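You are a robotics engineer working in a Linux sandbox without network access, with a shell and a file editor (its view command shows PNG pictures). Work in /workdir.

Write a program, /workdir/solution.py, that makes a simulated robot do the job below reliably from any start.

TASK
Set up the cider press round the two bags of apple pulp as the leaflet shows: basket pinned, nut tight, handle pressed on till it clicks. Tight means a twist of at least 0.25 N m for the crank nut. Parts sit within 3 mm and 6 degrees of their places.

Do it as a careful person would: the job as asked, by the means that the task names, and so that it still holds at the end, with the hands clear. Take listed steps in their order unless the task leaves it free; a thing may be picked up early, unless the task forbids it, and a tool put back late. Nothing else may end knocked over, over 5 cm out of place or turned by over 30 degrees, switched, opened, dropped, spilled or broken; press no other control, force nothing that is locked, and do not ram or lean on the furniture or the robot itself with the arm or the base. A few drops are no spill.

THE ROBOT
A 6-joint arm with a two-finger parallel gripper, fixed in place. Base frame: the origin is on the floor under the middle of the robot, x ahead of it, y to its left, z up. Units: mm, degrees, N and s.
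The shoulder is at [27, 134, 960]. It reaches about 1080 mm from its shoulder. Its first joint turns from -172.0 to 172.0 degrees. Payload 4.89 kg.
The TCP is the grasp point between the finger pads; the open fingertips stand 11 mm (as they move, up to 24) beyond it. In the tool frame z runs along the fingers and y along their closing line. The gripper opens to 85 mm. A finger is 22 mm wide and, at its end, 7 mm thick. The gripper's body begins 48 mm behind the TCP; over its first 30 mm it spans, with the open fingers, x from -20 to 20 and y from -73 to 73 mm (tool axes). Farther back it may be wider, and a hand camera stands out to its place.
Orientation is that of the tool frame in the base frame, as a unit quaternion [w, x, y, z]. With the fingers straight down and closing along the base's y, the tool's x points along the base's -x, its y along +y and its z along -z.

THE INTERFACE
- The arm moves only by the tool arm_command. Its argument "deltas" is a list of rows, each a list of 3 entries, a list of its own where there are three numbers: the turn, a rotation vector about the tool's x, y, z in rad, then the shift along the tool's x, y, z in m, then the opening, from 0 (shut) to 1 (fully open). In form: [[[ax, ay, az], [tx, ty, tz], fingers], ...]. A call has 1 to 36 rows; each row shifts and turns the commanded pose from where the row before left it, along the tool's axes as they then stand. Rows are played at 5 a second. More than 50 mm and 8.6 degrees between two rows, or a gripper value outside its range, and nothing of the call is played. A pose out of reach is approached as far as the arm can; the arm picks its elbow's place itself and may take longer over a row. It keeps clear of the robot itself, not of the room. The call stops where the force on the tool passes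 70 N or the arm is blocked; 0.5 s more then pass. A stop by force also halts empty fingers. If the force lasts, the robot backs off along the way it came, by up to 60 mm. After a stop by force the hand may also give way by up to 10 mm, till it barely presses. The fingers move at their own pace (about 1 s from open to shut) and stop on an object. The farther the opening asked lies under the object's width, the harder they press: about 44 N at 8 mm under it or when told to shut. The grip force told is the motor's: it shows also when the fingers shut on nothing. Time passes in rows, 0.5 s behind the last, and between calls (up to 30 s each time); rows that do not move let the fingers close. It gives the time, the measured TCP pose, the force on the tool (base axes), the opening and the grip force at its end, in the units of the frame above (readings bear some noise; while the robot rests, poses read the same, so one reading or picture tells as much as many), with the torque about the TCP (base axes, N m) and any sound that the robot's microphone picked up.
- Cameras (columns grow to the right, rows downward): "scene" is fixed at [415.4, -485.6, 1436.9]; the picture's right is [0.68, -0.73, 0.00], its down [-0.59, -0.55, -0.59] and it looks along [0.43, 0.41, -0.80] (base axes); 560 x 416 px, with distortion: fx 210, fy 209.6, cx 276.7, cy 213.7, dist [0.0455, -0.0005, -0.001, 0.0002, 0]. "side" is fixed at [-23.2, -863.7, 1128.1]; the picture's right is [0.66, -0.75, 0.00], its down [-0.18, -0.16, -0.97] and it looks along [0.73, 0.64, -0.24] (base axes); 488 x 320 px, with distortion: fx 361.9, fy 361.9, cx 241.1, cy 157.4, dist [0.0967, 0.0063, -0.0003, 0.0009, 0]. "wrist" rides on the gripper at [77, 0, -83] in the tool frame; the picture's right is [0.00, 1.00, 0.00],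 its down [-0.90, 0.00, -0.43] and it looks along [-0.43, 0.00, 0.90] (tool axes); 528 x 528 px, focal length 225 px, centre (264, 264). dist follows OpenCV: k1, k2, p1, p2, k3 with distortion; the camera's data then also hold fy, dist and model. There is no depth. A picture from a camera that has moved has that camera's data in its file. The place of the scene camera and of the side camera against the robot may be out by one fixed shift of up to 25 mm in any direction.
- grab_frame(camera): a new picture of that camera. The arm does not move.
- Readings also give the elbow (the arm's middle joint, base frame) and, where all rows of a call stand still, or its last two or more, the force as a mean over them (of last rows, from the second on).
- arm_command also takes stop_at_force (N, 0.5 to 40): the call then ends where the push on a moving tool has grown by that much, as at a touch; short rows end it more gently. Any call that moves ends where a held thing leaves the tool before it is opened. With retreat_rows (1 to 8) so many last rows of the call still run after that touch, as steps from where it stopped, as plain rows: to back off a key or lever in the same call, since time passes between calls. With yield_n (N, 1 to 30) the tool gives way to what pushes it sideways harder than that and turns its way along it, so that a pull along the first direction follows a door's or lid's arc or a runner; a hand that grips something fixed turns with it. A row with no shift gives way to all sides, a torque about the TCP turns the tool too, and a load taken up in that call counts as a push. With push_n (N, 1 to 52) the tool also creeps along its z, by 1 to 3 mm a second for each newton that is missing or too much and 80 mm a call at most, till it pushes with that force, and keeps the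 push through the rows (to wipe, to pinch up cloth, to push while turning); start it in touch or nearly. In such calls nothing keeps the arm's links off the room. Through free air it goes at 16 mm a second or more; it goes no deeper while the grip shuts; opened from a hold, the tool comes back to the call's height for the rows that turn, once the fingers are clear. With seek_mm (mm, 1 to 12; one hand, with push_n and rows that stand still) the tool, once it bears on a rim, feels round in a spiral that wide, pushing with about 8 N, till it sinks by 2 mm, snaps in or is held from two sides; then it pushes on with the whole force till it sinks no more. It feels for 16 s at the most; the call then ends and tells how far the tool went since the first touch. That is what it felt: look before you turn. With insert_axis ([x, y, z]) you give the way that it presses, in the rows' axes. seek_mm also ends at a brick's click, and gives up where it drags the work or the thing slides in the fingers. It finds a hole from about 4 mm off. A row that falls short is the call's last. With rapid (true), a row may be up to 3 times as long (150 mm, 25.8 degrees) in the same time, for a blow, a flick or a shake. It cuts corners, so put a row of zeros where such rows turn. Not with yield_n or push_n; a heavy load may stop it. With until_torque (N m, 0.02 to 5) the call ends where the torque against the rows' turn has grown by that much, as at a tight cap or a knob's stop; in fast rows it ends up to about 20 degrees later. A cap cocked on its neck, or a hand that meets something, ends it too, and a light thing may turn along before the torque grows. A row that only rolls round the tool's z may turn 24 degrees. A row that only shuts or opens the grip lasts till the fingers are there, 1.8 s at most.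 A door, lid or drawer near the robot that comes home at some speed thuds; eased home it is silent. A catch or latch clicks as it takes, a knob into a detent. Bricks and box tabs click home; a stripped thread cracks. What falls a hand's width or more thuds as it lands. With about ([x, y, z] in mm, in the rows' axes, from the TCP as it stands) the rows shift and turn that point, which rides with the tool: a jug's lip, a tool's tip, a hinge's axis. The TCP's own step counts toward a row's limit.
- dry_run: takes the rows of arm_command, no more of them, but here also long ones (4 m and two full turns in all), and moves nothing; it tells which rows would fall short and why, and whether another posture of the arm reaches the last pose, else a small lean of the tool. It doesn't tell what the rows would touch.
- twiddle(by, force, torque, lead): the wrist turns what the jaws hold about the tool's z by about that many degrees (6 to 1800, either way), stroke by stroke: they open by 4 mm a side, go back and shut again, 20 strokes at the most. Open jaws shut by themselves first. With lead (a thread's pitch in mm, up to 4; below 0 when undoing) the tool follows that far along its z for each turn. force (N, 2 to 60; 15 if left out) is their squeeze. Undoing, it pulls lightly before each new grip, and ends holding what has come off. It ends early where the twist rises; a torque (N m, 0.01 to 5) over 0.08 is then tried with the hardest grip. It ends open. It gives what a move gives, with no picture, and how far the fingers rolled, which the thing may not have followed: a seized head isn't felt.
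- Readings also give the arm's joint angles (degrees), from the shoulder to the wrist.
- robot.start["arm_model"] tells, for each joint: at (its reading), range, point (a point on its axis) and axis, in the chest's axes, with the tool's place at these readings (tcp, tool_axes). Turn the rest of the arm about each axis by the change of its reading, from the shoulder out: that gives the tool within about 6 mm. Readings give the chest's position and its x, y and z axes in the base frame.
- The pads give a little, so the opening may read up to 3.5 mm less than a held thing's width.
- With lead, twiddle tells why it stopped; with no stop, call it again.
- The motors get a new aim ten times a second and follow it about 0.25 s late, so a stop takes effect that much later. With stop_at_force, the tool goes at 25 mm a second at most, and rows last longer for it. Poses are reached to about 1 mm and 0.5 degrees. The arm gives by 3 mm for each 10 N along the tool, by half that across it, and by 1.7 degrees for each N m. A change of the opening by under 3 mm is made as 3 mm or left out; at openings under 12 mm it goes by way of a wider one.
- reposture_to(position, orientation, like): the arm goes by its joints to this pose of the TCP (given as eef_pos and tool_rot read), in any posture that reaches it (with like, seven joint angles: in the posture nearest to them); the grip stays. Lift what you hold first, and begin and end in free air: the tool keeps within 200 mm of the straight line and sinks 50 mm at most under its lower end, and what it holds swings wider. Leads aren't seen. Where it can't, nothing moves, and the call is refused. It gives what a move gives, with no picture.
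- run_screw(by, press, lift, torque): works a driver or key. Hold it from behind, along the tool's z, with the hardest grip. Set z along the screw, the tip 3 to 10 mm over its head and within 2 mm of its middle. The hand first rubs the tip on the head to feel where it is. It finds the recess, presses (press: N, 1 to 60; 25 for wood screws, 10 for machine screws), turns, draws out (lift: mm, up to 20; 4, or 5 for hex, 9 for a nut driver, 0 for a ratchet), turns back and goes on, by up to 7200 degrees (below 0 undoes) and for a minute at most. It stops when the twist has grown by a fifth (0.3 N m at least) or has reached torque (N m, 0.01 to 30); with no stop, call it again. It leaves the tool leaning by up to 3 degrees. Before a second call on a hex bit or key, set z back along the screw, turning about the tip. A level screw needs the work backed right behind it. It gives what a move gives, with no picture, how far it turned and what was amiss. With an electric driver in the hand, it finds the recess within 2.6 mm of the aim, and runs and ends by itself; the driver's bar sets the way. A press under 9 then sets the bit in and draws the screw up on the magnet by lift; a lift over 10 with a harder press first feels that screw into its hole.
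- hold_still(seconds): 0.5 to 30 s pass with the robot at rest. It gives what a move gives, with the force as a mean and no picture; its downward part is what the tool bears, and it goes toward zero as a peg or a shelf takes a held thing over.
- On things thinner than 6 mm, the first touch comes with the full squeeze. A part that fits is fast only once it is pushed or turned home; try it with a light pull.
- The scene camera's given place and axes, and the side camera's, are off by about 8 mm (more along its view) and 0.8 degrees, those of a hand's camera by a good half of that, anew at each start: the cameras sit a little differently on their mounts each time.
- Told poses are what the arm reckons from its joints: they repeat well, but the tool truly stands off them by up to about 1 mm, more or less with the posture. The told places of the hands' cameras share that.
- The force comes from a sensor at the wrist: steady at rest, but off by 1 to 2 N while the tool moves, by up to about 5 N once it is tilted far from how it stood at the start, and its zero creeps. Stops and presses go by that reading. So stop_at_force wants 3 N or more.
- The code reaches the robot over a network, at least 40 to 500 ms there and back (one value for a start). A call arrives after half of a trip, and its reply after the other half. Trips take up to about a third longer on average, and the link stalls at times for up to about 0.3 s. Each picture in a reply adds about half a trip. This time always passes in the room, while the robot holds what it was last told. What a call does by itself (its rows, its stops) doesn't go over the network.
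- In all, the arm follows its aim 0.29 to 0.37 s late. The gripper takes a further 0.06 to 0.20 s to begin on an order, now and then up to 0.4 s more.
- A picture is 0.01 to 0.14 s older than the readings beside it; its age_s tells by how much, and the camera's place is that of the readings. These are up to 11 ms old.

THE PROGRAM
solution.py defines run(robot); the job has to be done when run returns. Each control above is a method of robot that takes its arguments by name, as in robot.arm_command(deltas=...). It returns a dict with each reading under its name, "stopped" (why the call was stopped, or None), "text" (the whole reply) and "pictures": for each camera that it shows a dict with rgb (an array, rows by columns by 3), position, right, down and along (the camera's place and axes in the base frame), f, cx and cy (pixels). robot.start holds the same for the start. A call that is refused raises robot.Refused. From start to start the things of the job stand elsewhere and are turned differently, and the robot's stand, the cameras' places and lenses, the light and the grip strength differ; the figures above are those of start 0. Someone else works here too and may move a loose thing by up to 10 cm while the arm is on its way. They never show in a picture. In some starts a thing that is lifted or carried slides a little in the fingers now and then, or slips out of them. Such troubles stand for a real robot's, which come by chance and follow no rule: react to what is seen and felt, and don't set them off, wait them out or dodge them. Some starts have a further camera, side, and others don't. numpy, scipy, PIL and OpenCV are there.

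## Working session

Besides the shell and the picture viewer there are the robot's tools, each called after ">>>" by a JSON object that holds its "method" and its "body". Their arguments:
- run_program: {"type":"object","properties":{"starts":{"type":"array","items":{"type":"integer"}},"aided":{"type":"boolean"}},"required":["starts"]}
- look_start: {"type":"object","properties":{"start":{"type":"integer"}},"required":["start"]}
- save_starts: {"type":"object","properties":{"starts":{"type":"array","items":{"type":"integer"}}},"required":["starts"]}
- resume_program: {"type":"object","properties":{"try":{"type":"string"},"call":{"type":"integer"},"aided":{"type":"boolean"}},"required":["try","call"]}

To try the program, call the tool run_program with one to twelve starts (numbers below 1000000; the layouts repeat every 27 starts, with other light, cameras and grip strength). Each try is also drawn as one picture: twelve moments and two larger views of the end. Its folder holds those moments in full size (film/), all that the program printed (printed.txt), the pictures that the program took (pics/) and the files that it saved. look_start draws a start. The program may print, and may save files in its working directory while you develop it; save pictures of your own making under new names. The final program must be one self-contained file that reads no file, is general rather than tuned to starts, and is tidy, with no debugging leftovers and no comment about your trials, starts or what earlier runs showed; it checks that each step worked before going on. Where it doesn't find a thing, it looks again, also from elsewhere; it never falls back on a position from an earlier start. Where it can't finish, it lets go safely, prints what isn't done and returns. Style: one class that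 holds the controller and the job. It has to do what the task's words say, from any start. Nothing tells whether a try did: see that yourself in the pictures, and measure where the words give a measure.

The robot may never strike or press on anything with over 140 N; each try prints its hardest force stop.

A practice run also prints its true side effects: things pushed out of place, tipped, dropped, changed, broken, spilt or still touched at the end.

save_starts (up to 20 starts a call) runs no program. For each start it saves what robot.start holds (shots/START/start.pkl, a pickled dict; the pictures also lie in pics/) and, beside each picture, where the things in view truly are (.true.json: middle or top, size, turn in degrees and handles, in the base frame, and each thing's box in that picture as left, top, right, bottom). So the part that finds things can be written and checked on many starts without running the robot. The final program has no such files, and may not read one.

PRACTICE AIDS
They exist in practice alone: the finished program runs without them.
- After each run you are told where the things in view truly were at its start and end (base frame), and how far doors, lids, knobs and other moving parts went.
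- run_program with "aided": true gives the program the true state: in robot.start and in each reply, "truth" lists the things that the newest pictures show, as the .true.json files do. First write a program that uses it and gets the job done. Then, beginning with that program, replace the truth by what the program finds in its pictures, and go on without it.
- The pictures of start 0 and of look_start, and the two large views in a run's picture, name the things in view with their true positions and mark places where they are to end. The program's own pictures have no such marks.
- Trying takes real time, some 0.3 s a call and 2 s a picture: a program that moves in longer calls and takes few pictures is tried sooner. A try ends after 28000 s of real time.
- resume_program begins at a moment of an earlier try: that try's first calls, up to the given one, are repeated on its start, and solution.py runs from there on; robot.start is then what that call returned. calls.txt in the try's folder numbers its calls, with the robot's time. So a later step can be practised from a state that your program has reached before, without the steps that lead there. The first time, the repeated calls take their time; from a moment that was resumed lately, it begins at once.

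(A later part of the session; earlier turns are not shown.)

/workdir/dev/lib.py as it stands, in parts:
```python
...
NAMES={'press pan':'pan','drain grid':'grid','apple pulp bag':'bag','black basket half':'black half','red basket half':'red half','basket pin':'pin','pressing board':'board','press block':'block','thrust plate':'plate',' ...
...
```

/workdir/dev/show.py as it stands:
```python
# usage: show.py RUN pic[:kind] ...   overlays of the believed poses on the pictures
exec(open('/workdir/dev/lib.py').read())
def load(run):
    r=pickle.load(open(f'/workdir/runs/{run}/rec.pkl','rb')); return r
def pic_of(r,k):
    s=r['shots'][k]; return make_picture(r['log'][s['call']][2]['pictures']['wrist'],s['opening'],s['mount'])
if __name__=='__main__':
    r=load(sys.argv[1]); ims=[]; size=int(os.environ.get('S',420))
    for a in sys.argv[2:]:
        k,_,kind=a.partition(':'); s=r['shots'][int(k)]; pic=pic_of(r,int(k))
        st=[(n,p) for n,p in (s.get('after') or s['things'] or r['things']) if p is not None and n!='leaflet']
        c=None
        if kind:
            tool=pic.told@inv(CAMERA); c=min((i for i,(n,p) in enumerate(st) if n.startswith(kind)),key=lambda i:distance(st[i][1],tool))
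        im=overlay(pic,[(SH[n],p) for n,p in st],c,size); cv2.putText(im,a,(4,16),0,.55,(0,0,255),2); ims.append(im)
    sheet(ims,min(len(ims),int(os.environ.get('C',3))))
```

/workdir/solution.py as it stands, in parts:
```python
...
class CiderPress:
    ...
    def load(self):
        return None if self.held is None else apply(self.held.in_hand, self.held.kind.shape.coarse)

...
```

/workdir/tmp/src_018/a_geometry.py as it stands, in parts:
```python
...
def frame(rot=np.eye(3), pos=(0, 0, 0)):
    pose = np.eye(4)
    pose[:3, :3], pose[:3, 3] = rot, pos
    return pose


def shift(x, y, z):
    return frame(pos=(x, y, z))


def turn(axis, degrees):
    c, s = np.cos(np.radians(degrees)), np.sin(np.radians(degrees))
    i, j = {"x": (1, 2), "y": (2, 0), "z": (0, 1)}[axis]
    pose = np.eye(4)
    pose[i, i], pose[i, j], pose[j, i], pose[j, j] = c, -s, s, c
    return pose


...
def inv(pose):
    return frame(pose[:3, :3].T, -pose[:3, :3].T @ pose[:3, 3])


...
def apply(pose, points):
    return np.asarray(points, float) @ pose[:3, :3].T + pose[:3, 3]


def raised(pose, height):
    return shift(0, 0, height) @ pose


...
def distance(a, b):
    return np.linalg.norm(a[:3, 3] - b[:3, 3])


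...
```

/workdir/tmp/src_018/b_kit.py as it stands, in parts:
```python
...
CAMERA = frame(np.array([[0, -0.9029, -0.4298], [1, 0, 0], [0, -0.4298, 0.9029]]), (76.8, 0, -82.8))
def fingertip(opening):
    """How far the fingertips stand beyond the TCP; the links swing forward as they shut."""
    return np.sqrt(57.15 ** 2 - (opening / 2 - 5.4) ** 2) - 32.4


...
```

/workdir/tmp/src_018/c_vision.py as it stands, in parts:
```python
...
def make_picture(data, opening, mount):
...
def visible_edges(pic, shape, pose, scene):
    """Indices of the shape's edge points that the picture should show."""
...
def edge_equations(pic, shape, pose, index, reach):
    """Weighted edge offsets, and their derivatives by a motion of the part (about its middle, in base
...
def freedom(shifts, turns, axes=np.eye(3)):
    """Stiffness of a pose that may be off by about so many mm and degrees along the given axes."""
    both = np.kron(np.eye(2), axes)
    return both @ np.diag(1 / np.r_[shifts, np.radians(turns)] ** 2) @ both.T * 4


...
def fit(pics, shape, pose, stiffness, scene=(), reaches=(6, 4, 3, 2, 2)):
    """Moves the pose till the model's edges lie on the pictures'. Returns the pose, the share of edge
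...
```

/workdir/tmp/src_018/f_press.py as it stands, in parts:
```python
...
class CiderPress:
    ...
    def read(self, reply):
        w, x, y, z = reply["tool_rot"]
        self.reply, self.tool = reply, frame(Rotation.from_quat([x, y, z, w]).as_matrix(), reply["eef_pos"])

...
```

```bash
cd /workdir && ls runs/002_start1 runs/004_start20 runs/005_start20 runs/006_start9 runs/007_start9 | head -70; ls tmp | head -50; cat dev/e3.py dev/e4.py | head -70
```

```text
runs/002_start1:
pics

runs/004_start20:
calls.txt
film
film.png
pics
printed.txt
shots.pkl
solution.py

runs/005_start20:
calls.txt
film
film.png
pics
printed.txt
shots.pkl
solution.py

runs/006_start9:
calls.txt
film
film.png
pics
printed.txt
solution.py

runs/007_start9:
calls.txt
film
film.png
pics
printed.txt
shots.pkl
solution.py
a.txt
b.txt
cal.pkl
crop.py
ed.py
fit.pkl
found27.pkl
found31.pkl
lay.py
lf27.png
lf28.png
lf29.png
lf30.png
lf31.png
lf32.png
lf33.png
lf34.png
lf35.png
m9.pkl
m_scene.png
m_side.png
m_wrist.png
mont.py
o1
o1.txt
o2
o2.txt
s1.png
s2.png
sheet.png
sheet.py
src_018
src_ctx3
t1.py
t2.py
tri.py
up.png
up.py
v.py
world_016_start42.pkl
world_016_start43.pkl
world_016_start44.pkl
world_016_start45.pkl
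world_016_start46.pkl
world_016_start47.pkl
world_016_start48.pkl
world_016_start49.pkl
world_016_start50.pkl
world_016_start55.pkl
world_016_start57.pkl
def run(robot):
    d=Dev(robot)
    T={}
    for t in robot.start['truth']: T.setdefault(t['name'],[]).append(t)
    sc=robot.start['pictures']['side']; print(sc['position'],sc['along'])
    al=sc['along']; yaw=np.degrees(np.arctan2(al[1],al[0]))
    P=sc['position']+al*420+[0,0,-40]; P[2]=max(P[2],960)
    print(P,yaw)
    for y in (yaw+90,yaw):
        if abs(roll(P,down(y)))>170: y+=180
        d.go(P,down(y))
        for o in (85,40,15):
            d.grip(o); d.snap('g%d'%o,'side'); d.snap('w%d'%o)
    print(d.o['text'])
    P=np.array([500,-250,950.]); d.go(P,down(0))
    for dx in (.3,.3,.3,.3,-.3,-.3,-.3,1,1,-1,0,0):
        P=P+[dx,0,0]; d.go(P)
    d.grip(85)
    d.v=False
    for name in ['drain grid','apple pulp bag','black basket half','red basket half','pressing board','press block','thrust plate','crank nut','crank handle','basket pin','press pan']:
        t=min(T[name],key=lambda t:np.hypot(*t['centre'][:2])); c=np.array(t['centre']); top=t['foot_top_z'][1]
        for yaw,elev in [(0,88),(0,50),(90,55),(-90,55),(-150,70),(150,70),(45,35),(-45,35)]:
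            tgt=c.copy()
            if name=='press pan': tgt[2]=800
            dist=135
            while True:
                p,R=d.camlook(tgt,dist,yaw,elev)
                need=935 if name=='press pan' and elev>40 else max(min(top,830)+32,835 if 'half' in name or 'bag' in name else 0,860 if elev<40 else 0)
                if p[2]>=need: break
                dist+=4
            up=np.array([p[0],p[1],950])
            if not (ok(p,R) and ok(up,R)): continue
            d.via([([d.cp[0],d.cp[1],950],None),(up,R),(p,R)]); d.snap(name)
    d.via([([d.cp[0],d.cp[1],950],None)])
    d.save()
def run(robot):
    d=Dev(robot); d.v=False
    def view(b,r,z):
        p=np.array([60,0,z])+rz(b)@[r,0,0]; d.go(p,down(b)); d.snap('s%d'%b)
    b0=np.degrees(np.arctan2(d.p[1],d.p[0]-60))
    d.go([d.p[0],d.p[1],1130])
    for b in ((-45,0,45) if b0<0 else (45,0,-45)): view(b,600,1130)
    pan=[t for s in d.shots for t in s['truth'] if t['name']=='press pan'][0]
    c=np.array(pan['centre'])+rz(pan['yaw'])@[0,13.5,0]; bp=np.degrees(np.arctan2(c[1],c[0]-60))
    for k in ((42,21,0,-21,-42) if b>0 else (-42,-21,0,21,42)): view(bp+k,760 if k else 700,1060)
    for yaw,elev in [(-120,70),(-60,48),(0,85),(60,48),(120,70)]:
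        for dist in (230,260,290):
            p,R=d.camlook([c[0],c[1],790],dist,bp+yaw,elev)
            if p[2]>945: break
        if ok(p,R): d.go(p,R); d.snap('pan')
    d.save()
```

```bash
cd /workdir && cat runs/005_start20/solution.py | tail -25; ls runs/005_start20/pics | head -30; ls runs/004_start20/pics | head -30; ls runs/002_start1/pics | head -30; python3 -c "
import pickle
for r in ('004_start20','005_start20'):
    s=pickle.load(open(f'runs/{r}/shots.pkl','rb')); print(r,[(x.get('tag') or x.get('name'),np.round(x['position']).tolist()) if (np:=__import__('numpy')) else 0 for x in s][:30], s[0].keys())"
```

```text
    p,R=d.camlook(c,330,yaw,35); d.go(p+[0,0,30],R)
    for v,y in [(55,0),(55,-80),(55,-150),(-20,150),(-20,75),(-20,0),(-20,-80),(-20,-150),(-85,-120),(-85,40),(-85,160)]:
        p,R=d.camlook(c+up*(v+12)+lf*y,136,yaw,30)
        d.go(p,R)
        d.snap('leaf')
    p,R=d.camlook(c,250,yaw,35); d.go(p+[0,0,30],R)
    d.go([700,-54,1000],down(0))
    for name in ['press pan','drain grid','apple pulp bag','black basket half','red basket half','basket pin','pressing board','press block','thrust plate','crank nut','crank handle']:
        t=T[name][-1]; c=np.array(t['centre']); top=t['foot_top_z'][1]
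        first=True
        for yaw,elev in [(0,90),(0,50),(90,55),(-90,55),(150,60)]:
            tgt=c.copy()
            if name=='press pan': tgt[2]=790
            dist=135
            while True:
                p,R=d.camlook(tgt,dist,yaw,elev)
                need=935 if name=='press pan' else max(top+32,835 if 'half' in name or 'bag' in name else 0)
                if p[2]>=need: break
                dist+=4
            if first: d.go([d.p[0],d.p[1],960]); d.go([p[0],p[1],960],R); first=False
            elif name!='press pan':
                d.go(d.p+[0,0,60]); d.go(p+[0,0,60],R)
            d.go(p,R); d.snap(name)
        d.go([d.p[0],d.p[1],960],down(75))
    d.save()
000_scene.json
000_scene.png
000_side.json
000_side.png
000_wrist.json
000_wrist.png
003_wrist.json
003_wrist.png
006_wrist.json
006_wrist.png
008_wrist.json
008_wrist.png
011_wrist.json
011_wrist.png
013_wrist.json
013_wrist.png
015_wrist.json
015_wrist.png
017_wrist.json
017_wrist.png
020_wrist.json
020_wrist.png
022_wrist.json
022_wrist.png
024_wrist.json
024_wrist.png
026_wrist.json
026_wrist.png
034_wrist.json
034_wrist.png
000_scene.json
000_scene.png
000_side.json
000_side.png
000_wrist.json
000_wrist.png
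002_wrist.json
002_wrist.png
004_wrist.json
004_wrist.png
007_wrist.json
007_wrist.png
009_wrist.json
009_wrist.png
011_wrist.json
011_wrist.png
014_wrist.json
014_wrist.png
016_wrist.json
016_wrist.png
018_wrist.json
018_wrist.png
021_wrist.json
021_wrist.png
023_wrist.json
023_wrist.png
000_scene.json
000_scene.png
000_side.json
000_side.png
000_wrist.json
000_wrist.png
004_start20 [('leaf', [723.0, -110.0, 1094.0]), ('leaf', [900.0, 20.0, 1072.0]), ('leaf', [900.0, -110.0, 1070.0]), ('leaf', [900.0, -240.0, 1070.0]), ('leaf', [857.0, 20.0, 985.0]), ('leaf', [859.0, -111.0, 984.0]), ('leaf', [858.0, -240.0, 984.0]), ('leaf', [830.0, 21.0, 984.0]), ('leaf', [829.0, -109.0, 984.0]), ('leaf', [829.0, -241.0, 984.0])] dict_keys(['position', 'right', 'down', 'along', 'f', 'cx', 'cy', 'age_s', 'rgb', 'tag', 'p', 'R', 'truth'])
005_start20 [('leaf', [895.0, -93.0, 995.0]), ('leaf', [905.0, -174.0, 993.0]), ('leaf', [913.0, -242.0, 994.0]), ('leaf', [839.0, 51.0, 929.0]), ('leaf', [848.0, -24.0, 929.0]), ('leaf', [858.0, -98.0, 929.0]), ('leaf', [867.0, -177.0, 929.0]), ('leaf', [876.0, -247.0, 929.0]), ('leaf', [840.0, -221.0, 873.0]), ('leaf', [821.0, -61.0, 873.0]), ('leaf', [806.0, 56.0, 873.0]), ('press pan', [676.0, -56.0, 1045.0]), ('press pan', [501.0, -53.0, 998.0]), ('press pan', [676.0, -204.0, 1005.0]), ('press pan', [758.0, -105.0, 1005.0]), ('press pan', [787.0, -119.0, 1014.0]), ('drain grid', [760.0, -233.0, 901.0]), ('drain grid', [671.0, -232.0, 852.0]), ('drain grid', [759.0, -311.0, 860.0]), ('drain grid', [760.0, -153.0, 860.0]), ('drain grid', [824.0, -263.0, 916.0]), ('apple pulp bag', [821.0, -267.0, 1036.0]), ('apple pulp bag', [816.0, -272.0, 1094.0]), ('apple pulp bag', [803.0, -286.0, 1144.0]), ('apple pulp bag', [526.0, -293.0, 904.0]), ('apple pulp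 bag', [602.0, -436.0, 912.0]), ('black basket half', [584.0, -455.0, 1038.0]), ('black basket half', [582.0, -453.0, 1096.0]), ('black basket half', [583.0, -446.0, 1153.0]), ('black basket half', [783.0, 272.0, 908.0])] dict_keys(['position', 'right', 'down', 'along', 'f', 'cx', 'cy', 'age_s', 'rgb', 'tag', 'p', 'R', 'truth'])
```

```bash
cd /workdir && cat > tmp/t3.py <<'EOF1'
import pickle,cv2,numpy as np
s=pickle.load(open('runs/005_start20/shots.pkl','rb'))
ims=[cv2.resize(x['rgb'][::-1,::-1,::-1],(400,400),interpolation=cv2.INTER_AREA) for x in s[:11]]
for k,i in enumerate(ims): cv2.putText(i,str(k),(4,20),0,.7,(0,0,255),2)
ims.append(ims[0]*0)
cv2.imwrite('tmp/s1.png',np.vstack([np.hstack(ims[i:i+4]) for i in (0,4,8)]))
EOF1
python3 tmp/t3.py
```

```text
(no output)
```

View /workdir/tmp/s1.png

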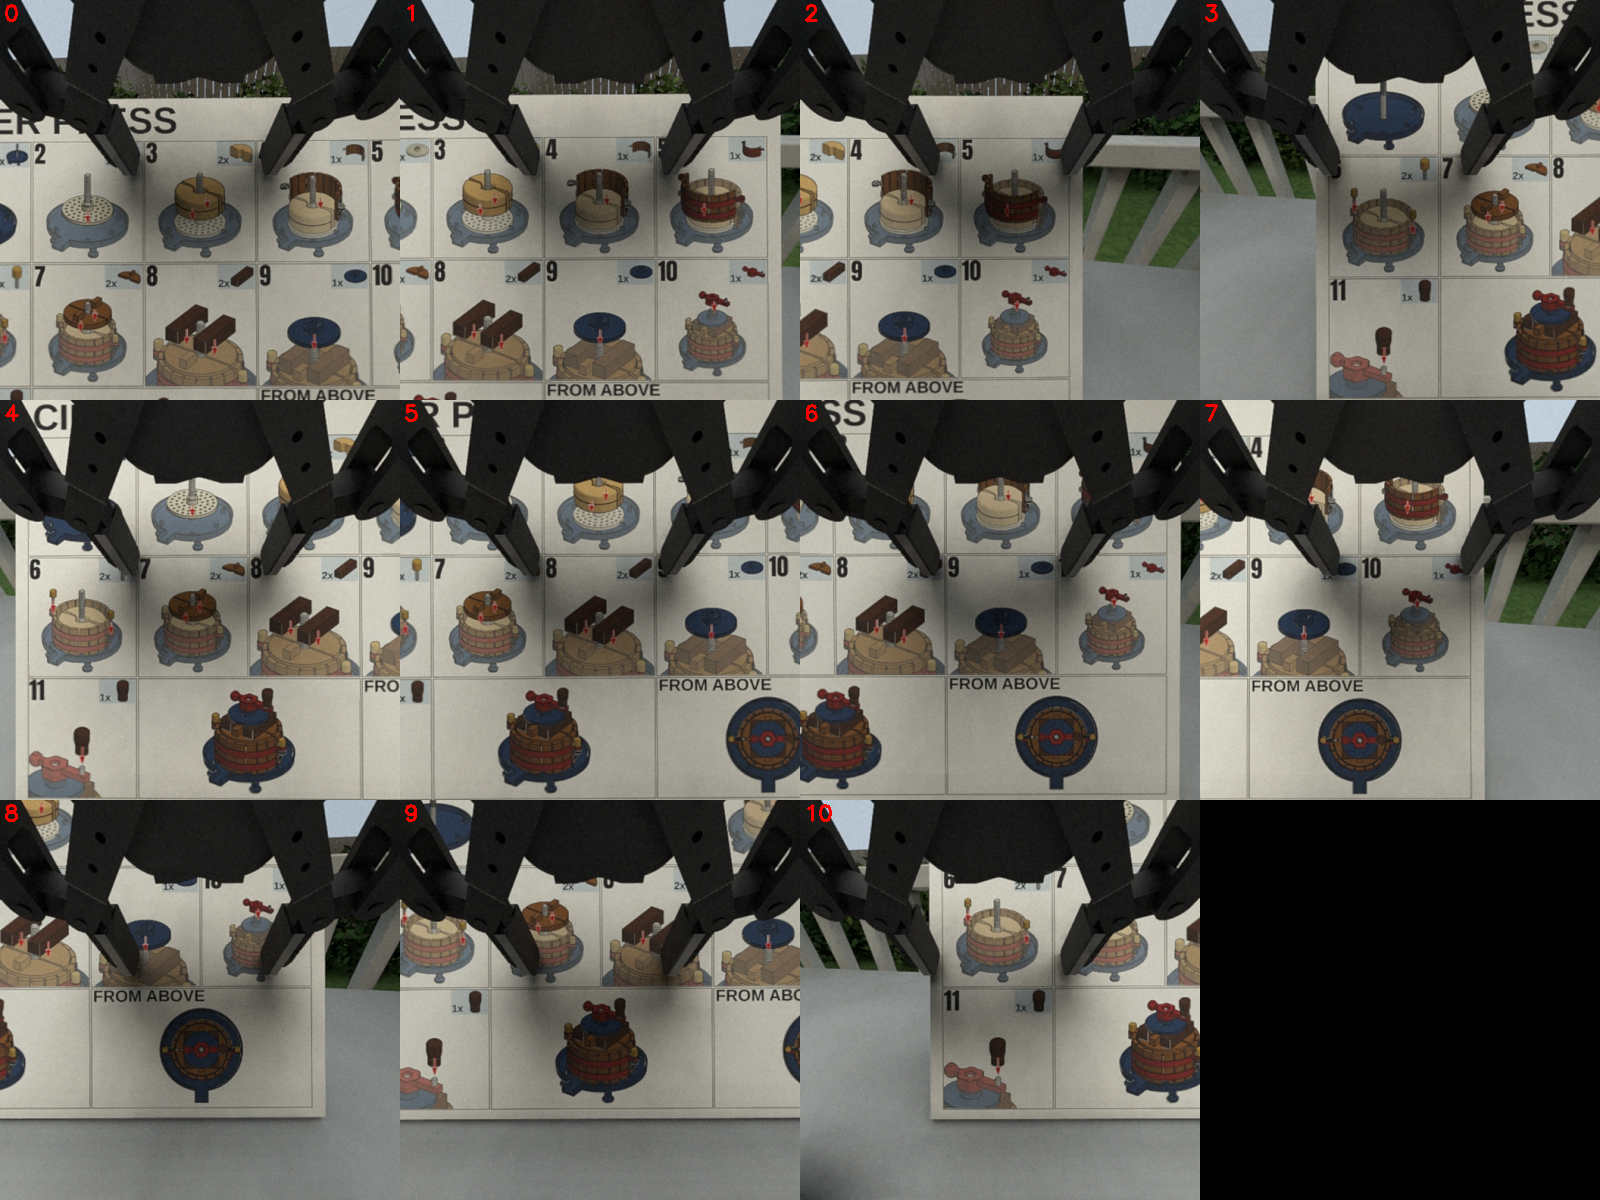

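```bash
cd /workdir && cat > tmp/t3.py <<'EOF1'
import pickle,cv2,numpy as np
s=pickle.load(open('runs/005_start20/shots.pkl','rb'))
def crop(k,cx,cy,h,size=750):
    im=s[k]['rgb'][::-1,::-1,::-1].astype(np.float32); cx*=1.32; cy*=1.32
    z=size/2/h; M=np.array([[z,0,size/2-z*cx],[0,z,size/2-z*cy]])
    return cv2.warpAffine(im,M,(size,size),flags=cv2.INTER_LANCZOS4)
a=crop(5,200,228,62); b=crop(8,201,250,58)
g=lambda im,top:(255*np.clip(im/top,0,1)**.7).astype(np.uint8)
cv2.imwrite('tmp/s1.png',np.hstack([g(a,110),g(b,110)]))
EOF1
python3 tmp/t3.py
```

```text
(no output)
```

View /workdir/tmp/s1.png

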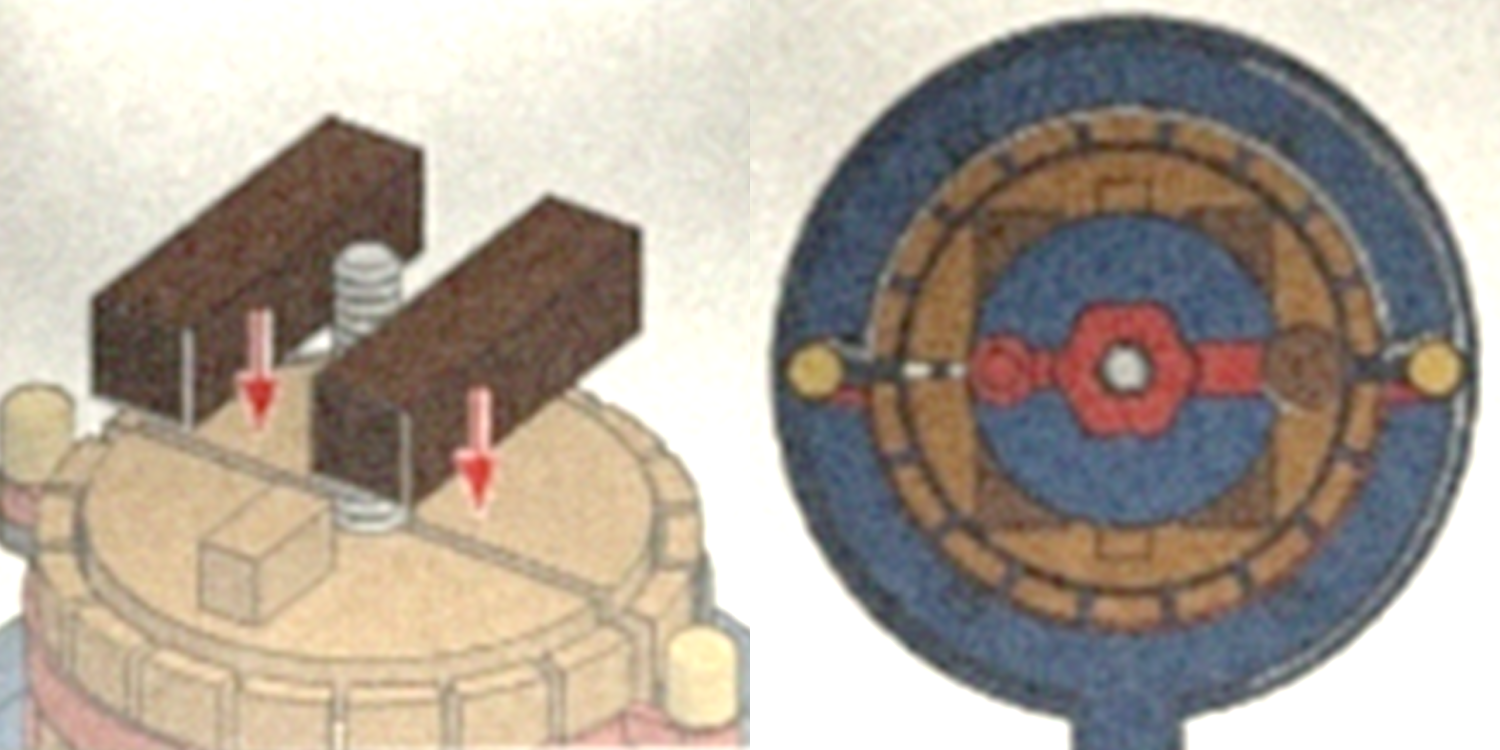

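```bash
cd /workdir && cat > dev/lg.sh <<'EOF1'
#!/bin/bash
# usage: lg.sh RUN from to [a]   log lines of those calls; a = with arm calls
awk -v a=$2 -v b=$3 '$1>=a && $1<=b' /workdir/runs/$1/log.txt | grep -v "refit\|snap [0-9]" | { if [ -z "$4" ]; then grep -v "    arm "; else cat; fi; } | sed -E 's/^ *([0-9]+) +[0-9.]+ +/\1 /; s/  +/ /g; s/\[ /[/g; s/ \]/]/g' | awk '/ pic [0-9]+$/{p=" #"$3; next} {print $0 p; p=""}' | cut -c1-150
EOF1
chmod +x dev/lg.sh; dev/lg.sh 018_start57 150 285 | grep -v "confirm [^p]\|pan 0"
```

```text
154 misfit red basket half 0.61 0.53 622 [-0. 0.2 -0.1] 0.15889097153282705
154 ===== left pin cost 3.3 lean 60 w 14.8 [-15.9 -0. 43.9] False
156 confirm pin 0.72 0.50 108 0.2 #50
156 confirm plate 0.85 0.58 33 0.7
156 confirm pin 0.66 0.52 139 0.6
160 at grasp 0.63 106 [-0.2 -0.1 -0.] 0.0 tool off [-1.1 -0.1 0.4] #51
161 width 14.8 14.8
163 in hand 0.56 (0.63; 0) 63 [0.3 0.1 0.3] [-0. 0.1 0.] #52
163 landing [0. 0. 6.] 0
165 in hand 0.48 (0.56; 0) 63 [0.2 0. 0.1] [-0. -0. 0.] #53
167 lowered [0 0] [0.4 -0.2 -1.2]
172 misfit left pin 0.67 0.59 69 [0.4 0.8 0.6] 0.13565778998443986
172 ===== right pin cost 4.0 lean 40 w 14.8 [-20. -0. 42.5] False
174 confirm pin 0.69 0.51 112 1.7 #55
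178 at grasp 0.55 110 [0. 0.1 -0.] 0.5 tool off [-0.5 0.6 0.8] #56
179 width 14.8 14.8
181 in hand 0.56 (0.55; 1) 85 [-5.3 -0.4 6.8] [0.2 6.9 -0.2] #57
181 put back
181 landing [0. 0. 0.] 0
183 in hand 0.60 (0.56; 0) 86 [0. -0.1 0.] [-0. -0.1 0.] #58
185 lowered [0 0] [0.3 0. -1.8]
189 ===== right pin cost 4.0 lean 45 w 14.8 [-19.3 0. 41.2] False
191 confirm pin 0.72 0.58 110 3.7 #59
195 at grasp 0.53 110 [0.1 0.2 -0.] 0.1 tool off [-0.6 0.4 0.6] #60
196 width 14.8 14.8
198 in hand 0.64 (0.53; 1) 72 [-5.3 -0.3 7.4] [0.2 0.4 -0.2] #61
198 put back
198 landing [0. 0. 0.] 0
200 in hand 0.62 (0.64; 0) 72 [-0. -0.1 -0.] [0. -0. -0.] #62
202 lowered [0 0] [1.1 -0.1 -1.4]
206 ===== right pin cost 4.0 lean 45 w 14.8 [-19.3 0. 43.7] False
208 confirm pin 0.72 0.54 110 1.9 #63
212 at grasp 0.53 110 [0.3 0.2 -0.] 0.4 tool off [-0.7 0.7 0.2] #64
213 width 14.8 14.8
215 in hand 0.61 (0.53; 1) 70 [-5.5 -0.4 7.4] [0.5 1.2 -0.5] #65
215 put back
215 landing [0. 0. 0.] 0
217 in hand 0.56 (0.61; 0) 70 [-0. -0.1 -0.] [0.1 0. -0.1] #66
219 lowered [0 0] [0.7 -0.1 -1.5]
223 ===== right pin cost 3.7 lean 50 w 14.8 [-18.3 0. 44.8] False
225 confirm pin 0.47 0.40 110 3.7 #67
229 at grasp 0.50 108 [0.3 0.1 -0.] 0.5 tool off [-0.9 0.8 0.4] #68
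230 width 14.8 14.8
232 in hand 0.44 (0.50; 1) 86 [-5.5 -0.2 6.5] [0.2 16.5 -0.3] #69
232 put back
232 landing [0. 0. 0.] 0
235 in hand 0.41 (0.44; 0) 85 [0.1 -0.3 0.1] [0. -0.1 -0.1] #70
237 lowered [0 0] [-0.6 -0.3 -0.6]
241 ===== right pin cost 3.7 lean 50 w 14.8 [-18.3 -0. 44.8] False
243 confirm pin 0.43 0.35 110 3.0 #71
247 at grasp 0.45 108 [-0. -0.6 -0.] 0.2 tool off [0.3 -0.4 0.2] #72
248 width 14.8 14.8
250 in hand 0.52 (0.45; 1) 72 [-6.5 -0.4 5.7] [0.2 7.1 -0.2] #73
250 put back
250 landing [0. 0. 0.] 0
252 in hand 0.61 (0.52; 0) 72 [0.1 -0.1 0.1] [0. -0.1 -0.] #74
254 lowered [0 0] [-0.1 -0.2 -1.]
258 ===== right pin cost 4.0 lean 45 w 14.8 [-19.3 0. 43.7] False
260 confirm pin 0.44 0.35 110 4.7 #75
264 at grasp 0.44 110 [0.7 0.5 -0.] 1.2 tool off [0.2 -0.3 0.4] #76
265 width 14.8 14.8
267 in hand 0.49 (0.44; 0) 68 [-0.1 0.1 0.1] [0. 0.1 -0.] #77
267 landing [0. 0. 6.] 0
269 in hand 0.50 (0.49; 0) 67 [-0.1 -0.2 0.1] [0.1 0.2 -0.1] #78
271 lowered [0 0] [0. 0.4 0.1]
276 misfit right pin 0.53 0.47 74 [-0. 0.8 1.2] 0.3126939487768331
276 ===== back board cost 0.1 lean 5 w 13 [0. 37.6 41.6] False
282 at grasp 0.78 251 [0. -0. -0.] 0.0 tool off [-0.1 0.1 -1.] #81
283 width 13 14.0
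285 in hand 0.74 (0.78; 0) 213 [-0.5 -0.1 0.4] [-0. -0.1 0.] #82
285 landing [0. 0. 0.] 0
```

```bash
cd /workdir && S=300 C=4 python3 dev/show.py 018_start57 56:pin 57:pin 58:pin 59:pin 60:pin 61:pin 76:pin 77:pin; dev/lg.sh 018_start57 177 188 a; python3 - <<'EOF1'
import pickle
r=pickle.load(open('runs/018_start57/rec.pkl','rb'))
for k in (56,57,58,59,60,61,62,64,65,76,77):
    o=r['log'][r['shots'][k]['call']][2]
    print(k,[(t['centre'],t['yaw'],t['tilt']) for t in o['truth'] if t['name']=='basket pin' and t['centre'][2]<800])
EOF1
```

```text
177 arm 8 {'stop_at_force': 6} 824.4 8.0 760.7 F -1.0 -0.1 -3.9 T -0.1 o 29.1 0.0 q7 44.2 
178 at grasp 0.55 110 [0. 0.1 -0.] 0.5 tool off [-0.5 0.6 0.8] #56
179 arm 1 824.4 7.9 760.8 F -1.2 0.1 -3.6 T -0.11 o 14.8 26.6 q7 44.2 
179 width 14.8 14.8
180 arm 3 824.4 8.2 775.4 F -0.9 0.6 -5.5 T -0.06 o 14.8 26.3 q7 44.2 
181 in hand 0.56 (0.55; 1) 85 [-5.3 -0.4 6.8] [0.2 6.9 -0.2] #57
181 put back
181 landing [0. 0. 0.] 0
182 arm 2 823.6 10.2 784.1 F -0.6 0.2 -3.9 T -0.06 o 14.8 26.5 q7 48.7 
183 in hand 0.60 (0.56; 0) 86 [0. -0.1 0.] [-0. -0.1 0.] #58
184 arm 2 823.6 10.1 783.9 F -0.6 0.1 -4.4 T -0.06 o 14.8 26.2 q7 48.7 
185 arm 6 {'stop_at_force': 5} 823.7 10.2 768.8 F -0.2 0.2 -2.8 T -0.03 o 14.8 26.2 q7 48.7 
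185 lowered [0 0] [0.3 0. -1.8]
186 arm 1 823.8 10.2 768.8 F -0.6 0.2 -3.0 T -0.05 o 20.8 0.1 q7 48.2 
187 arm 5 823.7 10.2 788.7 F -1.0 -0.3 -4.1 T -0.09 o 20.8 0.1 q7 48.3 
188 arm 3 823.4 10.2 813.8 F -0.7 0.0 -4.0 T -0.06 o 20.8 0.0 q7 48.3 
56 [([817.0, 30.0, 743.0], 17.0, 90)]
57 [([817.0, 30.0, 757.0], 19.0, 90)]
58 [([817.0, 30.0, 763.0], 18.0, 83)]
59 [([818.0, 26.0, 742.0], 19.0, 90)]
60 [([818.0, 26.0, 742.0], 19.0, 90)]
61 [([818.0, 26.0, 758.0], 20.0, 90)]
62 [([819.0, 26.0, 764.0], 20.0, 90)]
64 [([820.0, 25.0, 743.0], 20.0, 90)]
65 [([820.0, 25.0, 757.0], 22.0, 90)]
76 [([827.0, 16.0, 743.0], 21.0, 90)]
77 [([825.0, 16.0, 757.0], 27.0, 90)]
```

View /workdir/tmp/s1.png

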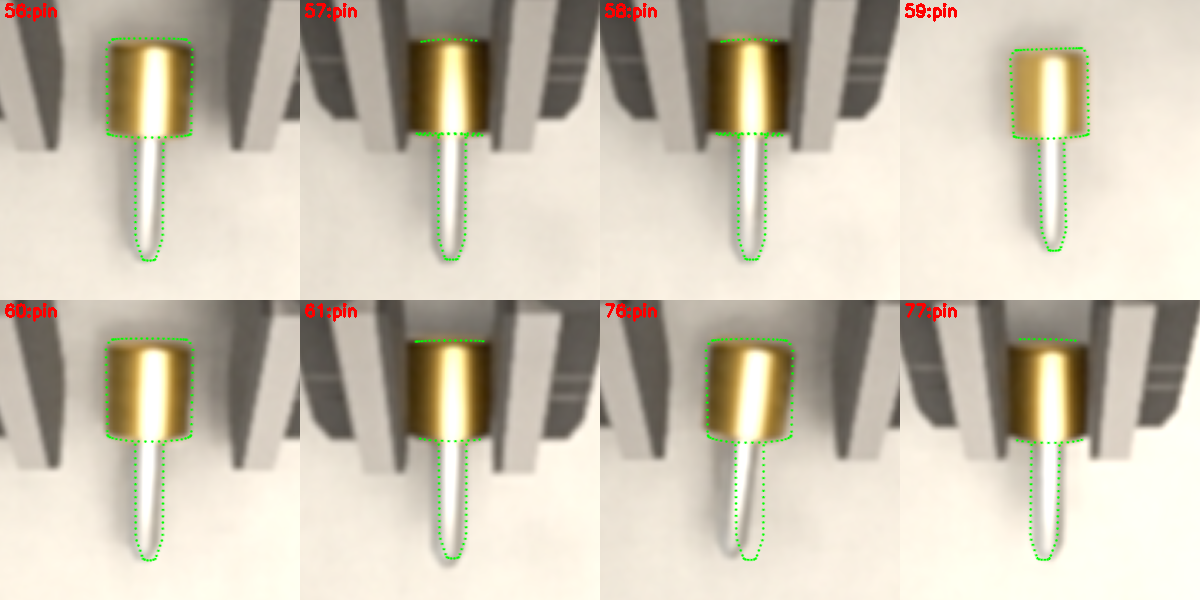

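```bash
cd /workdir && cat > dev/t_slides.py <<'EOF1'
# true in-hand motion of held things vs. what was believed
exec(open('/workdir/dev/lib.py').read())
import re
def held_runs(d):
    r=pickle.load(open(d+'/rec.pkl','rb')); log=open(d+'/log.txt').read().split('\n')
    calls={s['call']:k for k,s in enumerate(r['shots'])}; out=[]; cur=None; label=None
    for l in log:
        m=re.match(r' *(\d+) +[\d.]+ +(.*)',l)
        if not m: continue
        n,t=int(m[1]),m[2]
        if t.startswith('====='): label=t[6:].split(' cost')[0]
        if t.startswith('at grasp'): cur=[label,calls[n],[]]; out.append(cur)
        if t.startswith('in hand') and n in calls: cur[2].append((calls[n],t))
    return r,[o for o in out if o[2]]
def tool_of(r,k):
    p=r['log'][r['shots'][k]['call']][2]['pictures']['wrist']
    return frame(np.array([p['right'],p['down'],p['along']]).T,p['position'])@inv(CAMERA)
def truth_near(r,k,kind):
    T=tool_of(r,k); c=[t for t in r['log'][r['shots'][k]['call']][2].get('truth') or [] if NAMES.get(t['name'])==kind]
    return min(c,key=lambda t:np.linalg.norm(t['centre']-T[:3,3])) if c else None
def kind_of(label):
    for k in ('grid','bag','black','red','pin','board','block','plate','nut','handle'):
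        if k in label: return {'black':'black half','red':'red half'}.get(k,k)
if __name__=='__main__':
  for d in sorted(glob.glob(f'/workdir/runs/{sys.argv[1]}*')):
    r,H=held_runs(d)
    for label,k0,ks in H:
        kind=kind_of(label)
        if kind not in sys.argv[2].split(','): continue
        t0=truth_near(r,k0,kind); T0=tool_of(r,k0); p0=apply(inv(T0),t0['centre']); line=[]; show=False
        for k,txt in ks:
            t=truth_near(r,k,kind); T=tool_of(r,k)
            if t is None: continue
            dp=apply(inv(T),t['centre'])-p0
            up0=np.array([0,0,1.]) 
            st=r['shots'][k].get('after') or r['shots'][k]['things']; P=min((p for n,p in st if n==kind and p is not None),key=lambda p:distance(p,T))
            err=np.linalg.norm(apply(P,SH[kind].middle)-t['centre']); tb=np.degrees(np.arccos(min(1,P[2,2])))
            show|=np.linalg.norm(dp)>2.2 or err>2.2 or abs(tb-t['tilt'])>4
            line.append('#%d(%.0f,%.0f|e%.0f t%d/%.0f)'%(k,dp[0],dp[2],err,t['tilt'],tb))
        if show: print(d[-2:],kind,' '.join(line[:6]))
EOF1
OMP_NUM_THREADS=1 python3 dev/t_slides.py 018 pin,handle; echo; OMP_NUM_THREADS=1 python3 dev/t_slides.py 018 'grid,bag,black half,red half,board,block,plate,nut'
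```

```text
42 pin #49(-0,-0|e1 t90/90) #50(-1,-0|e1 t1/2) #51(-1,0|e1 t1/2) #52(-1,-0|e1 t3/0) #53(-1,0|e1 t5/0) #54(-1,-1|e1 t6/2)
42 pin #77(1,0|e1 t90/90) #78(0,0|e1 t0/0)
42 handle #121(1,-0|e1 t85/85) #122(1,-0|e2 t1/7) #123(1,-1|e2 t7/0)
43 handle #120(-0,1|e1 t85/85) #121(-2,-1|e1 t0/0) #122(-2,-0|e1 t1/0)
47 pin #54(-1,0|e4 t90/90) #55(-0,0|e4 t90/90)
47 pin #63(0,1|e1 t90/90) #64(1,0|e10 t0/11) #65(1,0|e10 t80/90)
47 handle #113(-0,-0|e0 t85/86) #114(0,0|e5 t1/2) #115(0,0|e4 t1/0)
48 pin #49(0,0|e10 t90/92) #50(-0,1|e10 t89/90)
48 pin #53(-1,1|e4 t90/90) #54(0,1|e3 t1/0)
50 pin #59(0,1|e9 t90/90) #60(0,1|e9 t90/90)
50 pin #63(1,-1|e1 t90/90) #64(1,-1|e1 t1/0) #65(0,-1|e1 t1/3) #66(0,-0|e1 t2/1) #67(1,0|e2 t4/1) #68(-0,0|e1 t6/1)
50 pin #76(0,-0|e1 t90/90) #77(1,1|e1 t0/1) #78(1,0|e1 t1/2) #79(1,0|e1 t0/2) #80(1,-0|e2 t2/7) #81(1,0|e2 t84/90)
54 pin #58(0,1|e1 t90/91) #59(1,0|e2 t1/1)
57 pin #57(-0,0|e8 t90/97) #58(-0,0|e8 t83/90)
57 pin #61(1,-1|e10 t90/90) #62(0,0|e10 t90/90)
57 pin #65(-1,1|e10 t90/91) #66(-0,1|e9 t89/90)
57 pin #69(-1,0|e6 t90/106) #70(-0,0|e7 t74/90)
57 pin #73(-0,0|e9 t90/97) #74(-1,1|e8 t83/90)
57 pin #77(-0,1|e1 t90/90) #78(0,2|e1 t1/0)
57 handle #117(-1,1|e3 t85/85) #118(-1,-0|e4 t0/1)
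58 pin #48(1,0|e2 t90/92) #49(0,0|e10 t1/7) #50(0,0|e19 t26/2) #51(0,-0|e29 t44/6) #52(0,-0|e29 t58/20)
58 pin #62(-0,0|e4 t90/90) #63(-0,0|e4 t90/90)
58 pin #66(1,-0|e10 t90/80) #67(-0,-0|e9 t30/20)
58 pin #77(-0,0|e3 t90/95) #78(-0,1|e3 t86/90)
58 pin #81(0,0|e4 t90/91) #82(-0,1|e4 t90/90)
58 pin #85(1,-0|e2 t90/93) #86(1,-1|e5 t87/89) #87(1,-1|e4 t89/90)
58 handle #154(-0,-0|e3 t85/85) #155(-0,0|e3 t1/0) #156(-0,0|e2 t1/2) #157(-0,0|e2 t3/3) #158(-1,-0|e2 t0/0) #159(-0,-1|e2 t1/1)
59 pin #71(0,1|e1 t90/90) #72(1,0|e2 t1/0)

42 bag #29(0,0|e1 t0/0) #30(-1,3|e2 t8/5) #31(-0,2|e1 t3/0) #32(-1,3|e1 t3/0)
42 board #82(-1,1|e1 t0/0) #83(-0,-0|e1 t0/0) #84(-1,-0|e1 t0/0)
42 block #94(0,0|e1 t0/1) #95(-0,0|e7 t1/6) #96(-0,1|e6 t5/0) #97(-0,-0|e7 t5/0)
43 grid #19(-1,0|e2 t0/0) #20(2,1|e2 t0/0)
43 bag #30(-0,0|e2 t0/0) #31(2,0|e2 t0/0) #32(2,0|e2 t0/0)
43 board #68(0,0|e2 t0/0) #69(-0,-0|e2 t0/0) #70(-1,0|e2 t0/0)
43 block #85(-0,-0|e2 t0/0) #86(2,1|e6 t0/6) #87(1,-0|e6 t6/0)
43 nut #100(-0,-0|e2 t0/0)
43 nut #115(0,-1|e2 t0/0) #116(2,-0|e2 t0/0)
46 bag #25(-0,-0|e2 t0/0) #26(0,2|e3 t7/5) #27(0,1|e4 t8/5) #28(-1,2|e4 t8/6)
46 bag #32(-1,3|e2 t5/4) #33(-1,3|e2 t12/11) #34(-0,2|e2 t12/9) #35(-1,3|e2 t13/10) #36(-1,2|e3 t12/10) #37(-1,2|e3 t12/10)
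46 black half #66(3,2|e2 t5/5)
46 black half #76(6,2|e1 t6/6) #77(7,1|e1 t1/1) #78(7,1|e1 t1/0)
47 block #93(0,-0|e1 t0/0) #94(-0,0|e4 t0/3)
48 bag #30(2,0|e1 t0/1) #31(2,2|e1 t2/0) #32(2,2|e2 t2/0)
48 board #63(-0,0|e1 t0/0) #64(-1,2|e1 t5/4) #65(-1,1|e2 t1/0) #66(-2,2|e1 t0/0)
48 block #76(0,-0|e2 t0/0) #77(0,0|e0 t0/2) #78(0,0|e6 t1/7) #79(1,-0|e7 t6/0)
48 nut #93(1,-1|e1 t0/0) #94(2,5|e2 t2/3) #95(1,5|e1 t1/0)
50 grid #28(-1,0|e1 t0/0) #29(-3,2|e1 t0/0) #30(-2,3|e1 t1/0)
50 black half #47(-3,1|e1 t1/0) #48(-2,0|e1 t1/1) #49(-3,0|e1 t0/1)
56 bag #24(1,-0|e3 t0/2) #25(1,0|e1 t3/3) #26(2,0|e1 t0/0)
56 block #78(0,0|e1 t0/0) #79(0,-0|e3 t0/4)
57 block #94(0,-0|e2 t0/0) #95(0,-0|e3 t1/1)
58 block #107(1,-0|e1 t0/0) #108(0,-0|e1 t1/0) #109(1,0|e8 t1/8) #110(1,-0|e1 t8/9) #111(1,-0|e1 t1/0) #112(0,0|e2 t1/4)
59 block #99(-0,-0|e1 t0/0) #100(-0,-0|e2 t1/0) #101(0,-0|e2 t1/2)
59 nut #121(1,-1|e3 t0/0) #122(1,-1|e3 t0/0)
61 bag #23(-0,1|e1 t0/0) #24(-0,1|e1 t0/0) #25(0,1|e2 t0/0)
61 block #74(0,0|e1 t0/1) #75(-0,1|e2 t1/4) #76(-0,0|e10 t3/3) #77(-1,1|e9 t1/0)
```

```bash
cd /workdir && for b in 016 010 009; do OMP_NUM_THREADS=1 python3 dev/t_slides.py $b pin,handle,block 2>&1 | cut -c1-170; echo; done; grep -h "SLIPPED" runs/01[068]*/log.txt | awk '{print $4,$5}' | sed 's/\[.*//' | sort | uniq -c
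```

```text
43 pin #49(-0,0|e2 t90/91) #50(-2,2|e2 t2/1)
44 block #80(-0,0|e0 t0/1) #81(-1,1|e6 t1/9)
45 pin #53(-0,0|e1 t90/97) #54(-1,1|e2 t84/89)
45 pin #57(0,0|e2 t90/95) #58(1,1|e2 t4/2)
45 block #81(0,-1|e1 t0/0) #82(-0,-1|e1 t0/2) #83(0,-1|e1 t1/0)
47 pin #49(-0,-0|e2 t90/91) #50(-1,1|e1 t1/1)
47 pin #54(0,0|e0 t90/91) #55(1,-1|e2 t1/8) #56(0,-0|e1 t7/1) #57(-0,-1|e2 t6/1) #58(-0,-1|e2 t6/0) #59(0,-0|e1 t6/0)
49 pin #53(-0,1|e2 t90/91) #54(0,2|e2 t1/1)
49 block #70(-0,0|e1 t0/1) #71(0,0|e6 t1/6)
49 block #80(-0,-0|e2 t0/0) #81(-0,-0|e3 t0/2)
49 handle #104(-1,-0|e2 t85/85) #105(-2,1|e1 t1/0)
50 pin #62(0,-1|e7 t90/86) #63(0,-1|e7 t94/93)
50 pin #66(-0,0|e1 t90/96) #67(-0,1|e1 t84/88)
50 pin #70(-1,1|e2 t90/91) #71(-0,-0|e3 t1/10) #72(0,-1|e4 t12/3) #73(-0,-1|e4 t10/1) #74(-0,-0|e4 t9/2) #75(-0,-0|e4 t8/0)
50 block #107(-0,-0|e1 t0/1) #108(-1,1|e3 t1/3)
50 block #112(-0,-0|e0 t0/1) #113(-0,-0|e4 t1/5) #114(-0,0|e4 t4/0)
55 pin #51(-0,0|e9 t90/90) #52(-0,-0|e9 t90/90)
55 pin #55(1,-0|e13 t90/82)
55 pin #66(1,-1|e2 t90/90) #67(-1,1|e0 t1/1)
61 pin #51(-1,1|e2 t90/96) #52(-0,1|e1 t6/1) #53(1,0|e1 t4/1) #54(0,-1|e0 t3/1) #55(1,-1|e0 t3/1)

36 pin #48(0,0|e1 t90/89) #49(0,-1|e2 t1/1)
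40 block #73(1,0|e1 t0/1) #74(1,0|e2 t1/1) #75(0,-0|e2 t0/1)
41 pin #49(-0,0|e1 t90/90) #50(2,0|e1 t1/1)
41 pin #54(0,1|e2 t90/92) #55(-2,-0|e1 t1/1)
41 block #71(-0,-0|e2 t0/1) #72(0,0|e2 t0/1) #73(-0,-1|e3 t1/1)


      2 black half
      1 block 
      4 grid 
      4 nut 
      2 plate 
      1 red half
```

```bash
cd /workdir && cat > dev/t_inhand.py <<'EOF1'
# collects in-hand pictures with the pose from the grasp, and features of close and wide fits
__name__='x'; exec(open('/workdir/dev/t_slides.py').read())
def NOTE(*a): pass
def pic_of(r,k):
    s=r['shots'][k]; return make_picture(r['log'][s['call']][2]['pictures']['wrist'],s['opening'],s['mount'])
def cases(d):
    r,H=held_runs(d)
    for label,k0,ks in H:
        T0=tool_of(r,k0); st=r['shots'][k0].get('after') or r['shots'][k0]['things']
        kind=kind_of(label) if label!='None' else None
        if kind is None: continue
        j=min((i for i,(n,p) in enumerate(st) if n==kind and p is not None),key=lambda i:distance(st[i][1],T0))
        g=inv(T0)@st[j][1]; t0=truth_near(r,k0,kind)
        if t0 is None: continue
        p0=apply(inv(T0),t0['centre']); seq=[]
        for k,txt in ks:
            t=truth_near(r,k,kind); T=tool_of(r,k); s=r['shots'][k].get('after') or r['shots'][k]['things']
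            if t is None: continue
            dp=apply(inv(T),t['centre'])-p0; dt=t['tilt']-np.degrees(np.arccos(min(1,(T@g)[2,2])))
            seq.append(dict(k=k,T=T,dp=dp,dt=dt,truth=t,scene=[(SH[n],p) for i,(n,p) in enumerate(s) if i!=j and p is not None],width=r['shots'][k]['opening']))
        yield r,kind,k0,g,seq
def score(pic,S,P,scene,reach):
    idx=visible_edges(pic,S,P,scene)
    return edge_equations(pic,S,P,idx,reach)[1].sum() if len(idx) else 0,len(idx)
if sys.argv[1]!='lib':
  out=[]
  for d in sys.argv[2:]:
    for r,kind,k0,g,seq in cases('/workdir/runs/'+d):
        S=SH[kind]
        for c in seq[:4]:
            pic=pic_of(r,c['k']); T=c['T']; axes=T[:3,:3]; before=T@g; scene=c['scene']
            before=fit([pic],S,before,freedom((.1,1,.1),(.1,.1,1.5),axes),scene,(5,3,3))[0]
            firm, loose = freedom((1, 0.4, 1), (0.7, 1, 0.7), axes), freedom((2, 0.5, 2), (1.5, 4, 1.5), axes)
            pads=T@shift(0,0,fingertip(c['width'])-6)
            cl=fit([pic],S,before,firm,scene,(5,3,3,2,2))
            ways=product((0,4,9),(0,-8,8,-18,18),(0,-4,4) if S.radius>55 else (0,))
            W=[fit([pic],S,raised(pads@turn('y',sw)@turn('z',sp)@inv(pads)@before,-sk),loose,scene,(12,9,6,4,3,2,2)) for sk,sw,sp in ways]
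            def desc(f):
                ch=inv(pads)@f[0]@inv(before)@pads
                return dict(q=f[1],n=f[2],L=score(pic,S,f[0],scene,6)[0],move=ch[:3,3],rot=np.degrees(Rotation.from_matrix(ch[:3,:3]).as_rotvec()),err=np.linalg.norm(apply(f[0],S.middle)-c['truth']['centre']),terr=np.degrees(np.arccos(min(1,f[0][2,2])))-c['truth']['tilt'])
            out.append(dict(run=d,kind=kind,k=c['k'],dp=c['dp'],dt=c['dt'],same=desc((before,*(lambda s:(s[0]/max(s[1],1),s[1]))(score(pic,S,before,scene,2)))),close=desc(cl),wide=[desc(w) for w in W]))
  pickle.dump(out,open(sys.argv[1],'wb'))
EOF1
export OMP_NUM_THREADS=1; time (python3 dev/t_inhand.py tmp/ih1.pkl 018_start{42,43,46,47,48,50} 016_start{44,45,46} & python3 dev/t_inhand.py tmp/ih2.pkl 018_start{54,56,57,58,59,61} 016_start{49,50,55}; wait)
```

```text
real	2m59.171s
user	5m47.284s
sys	0m1.304s
```

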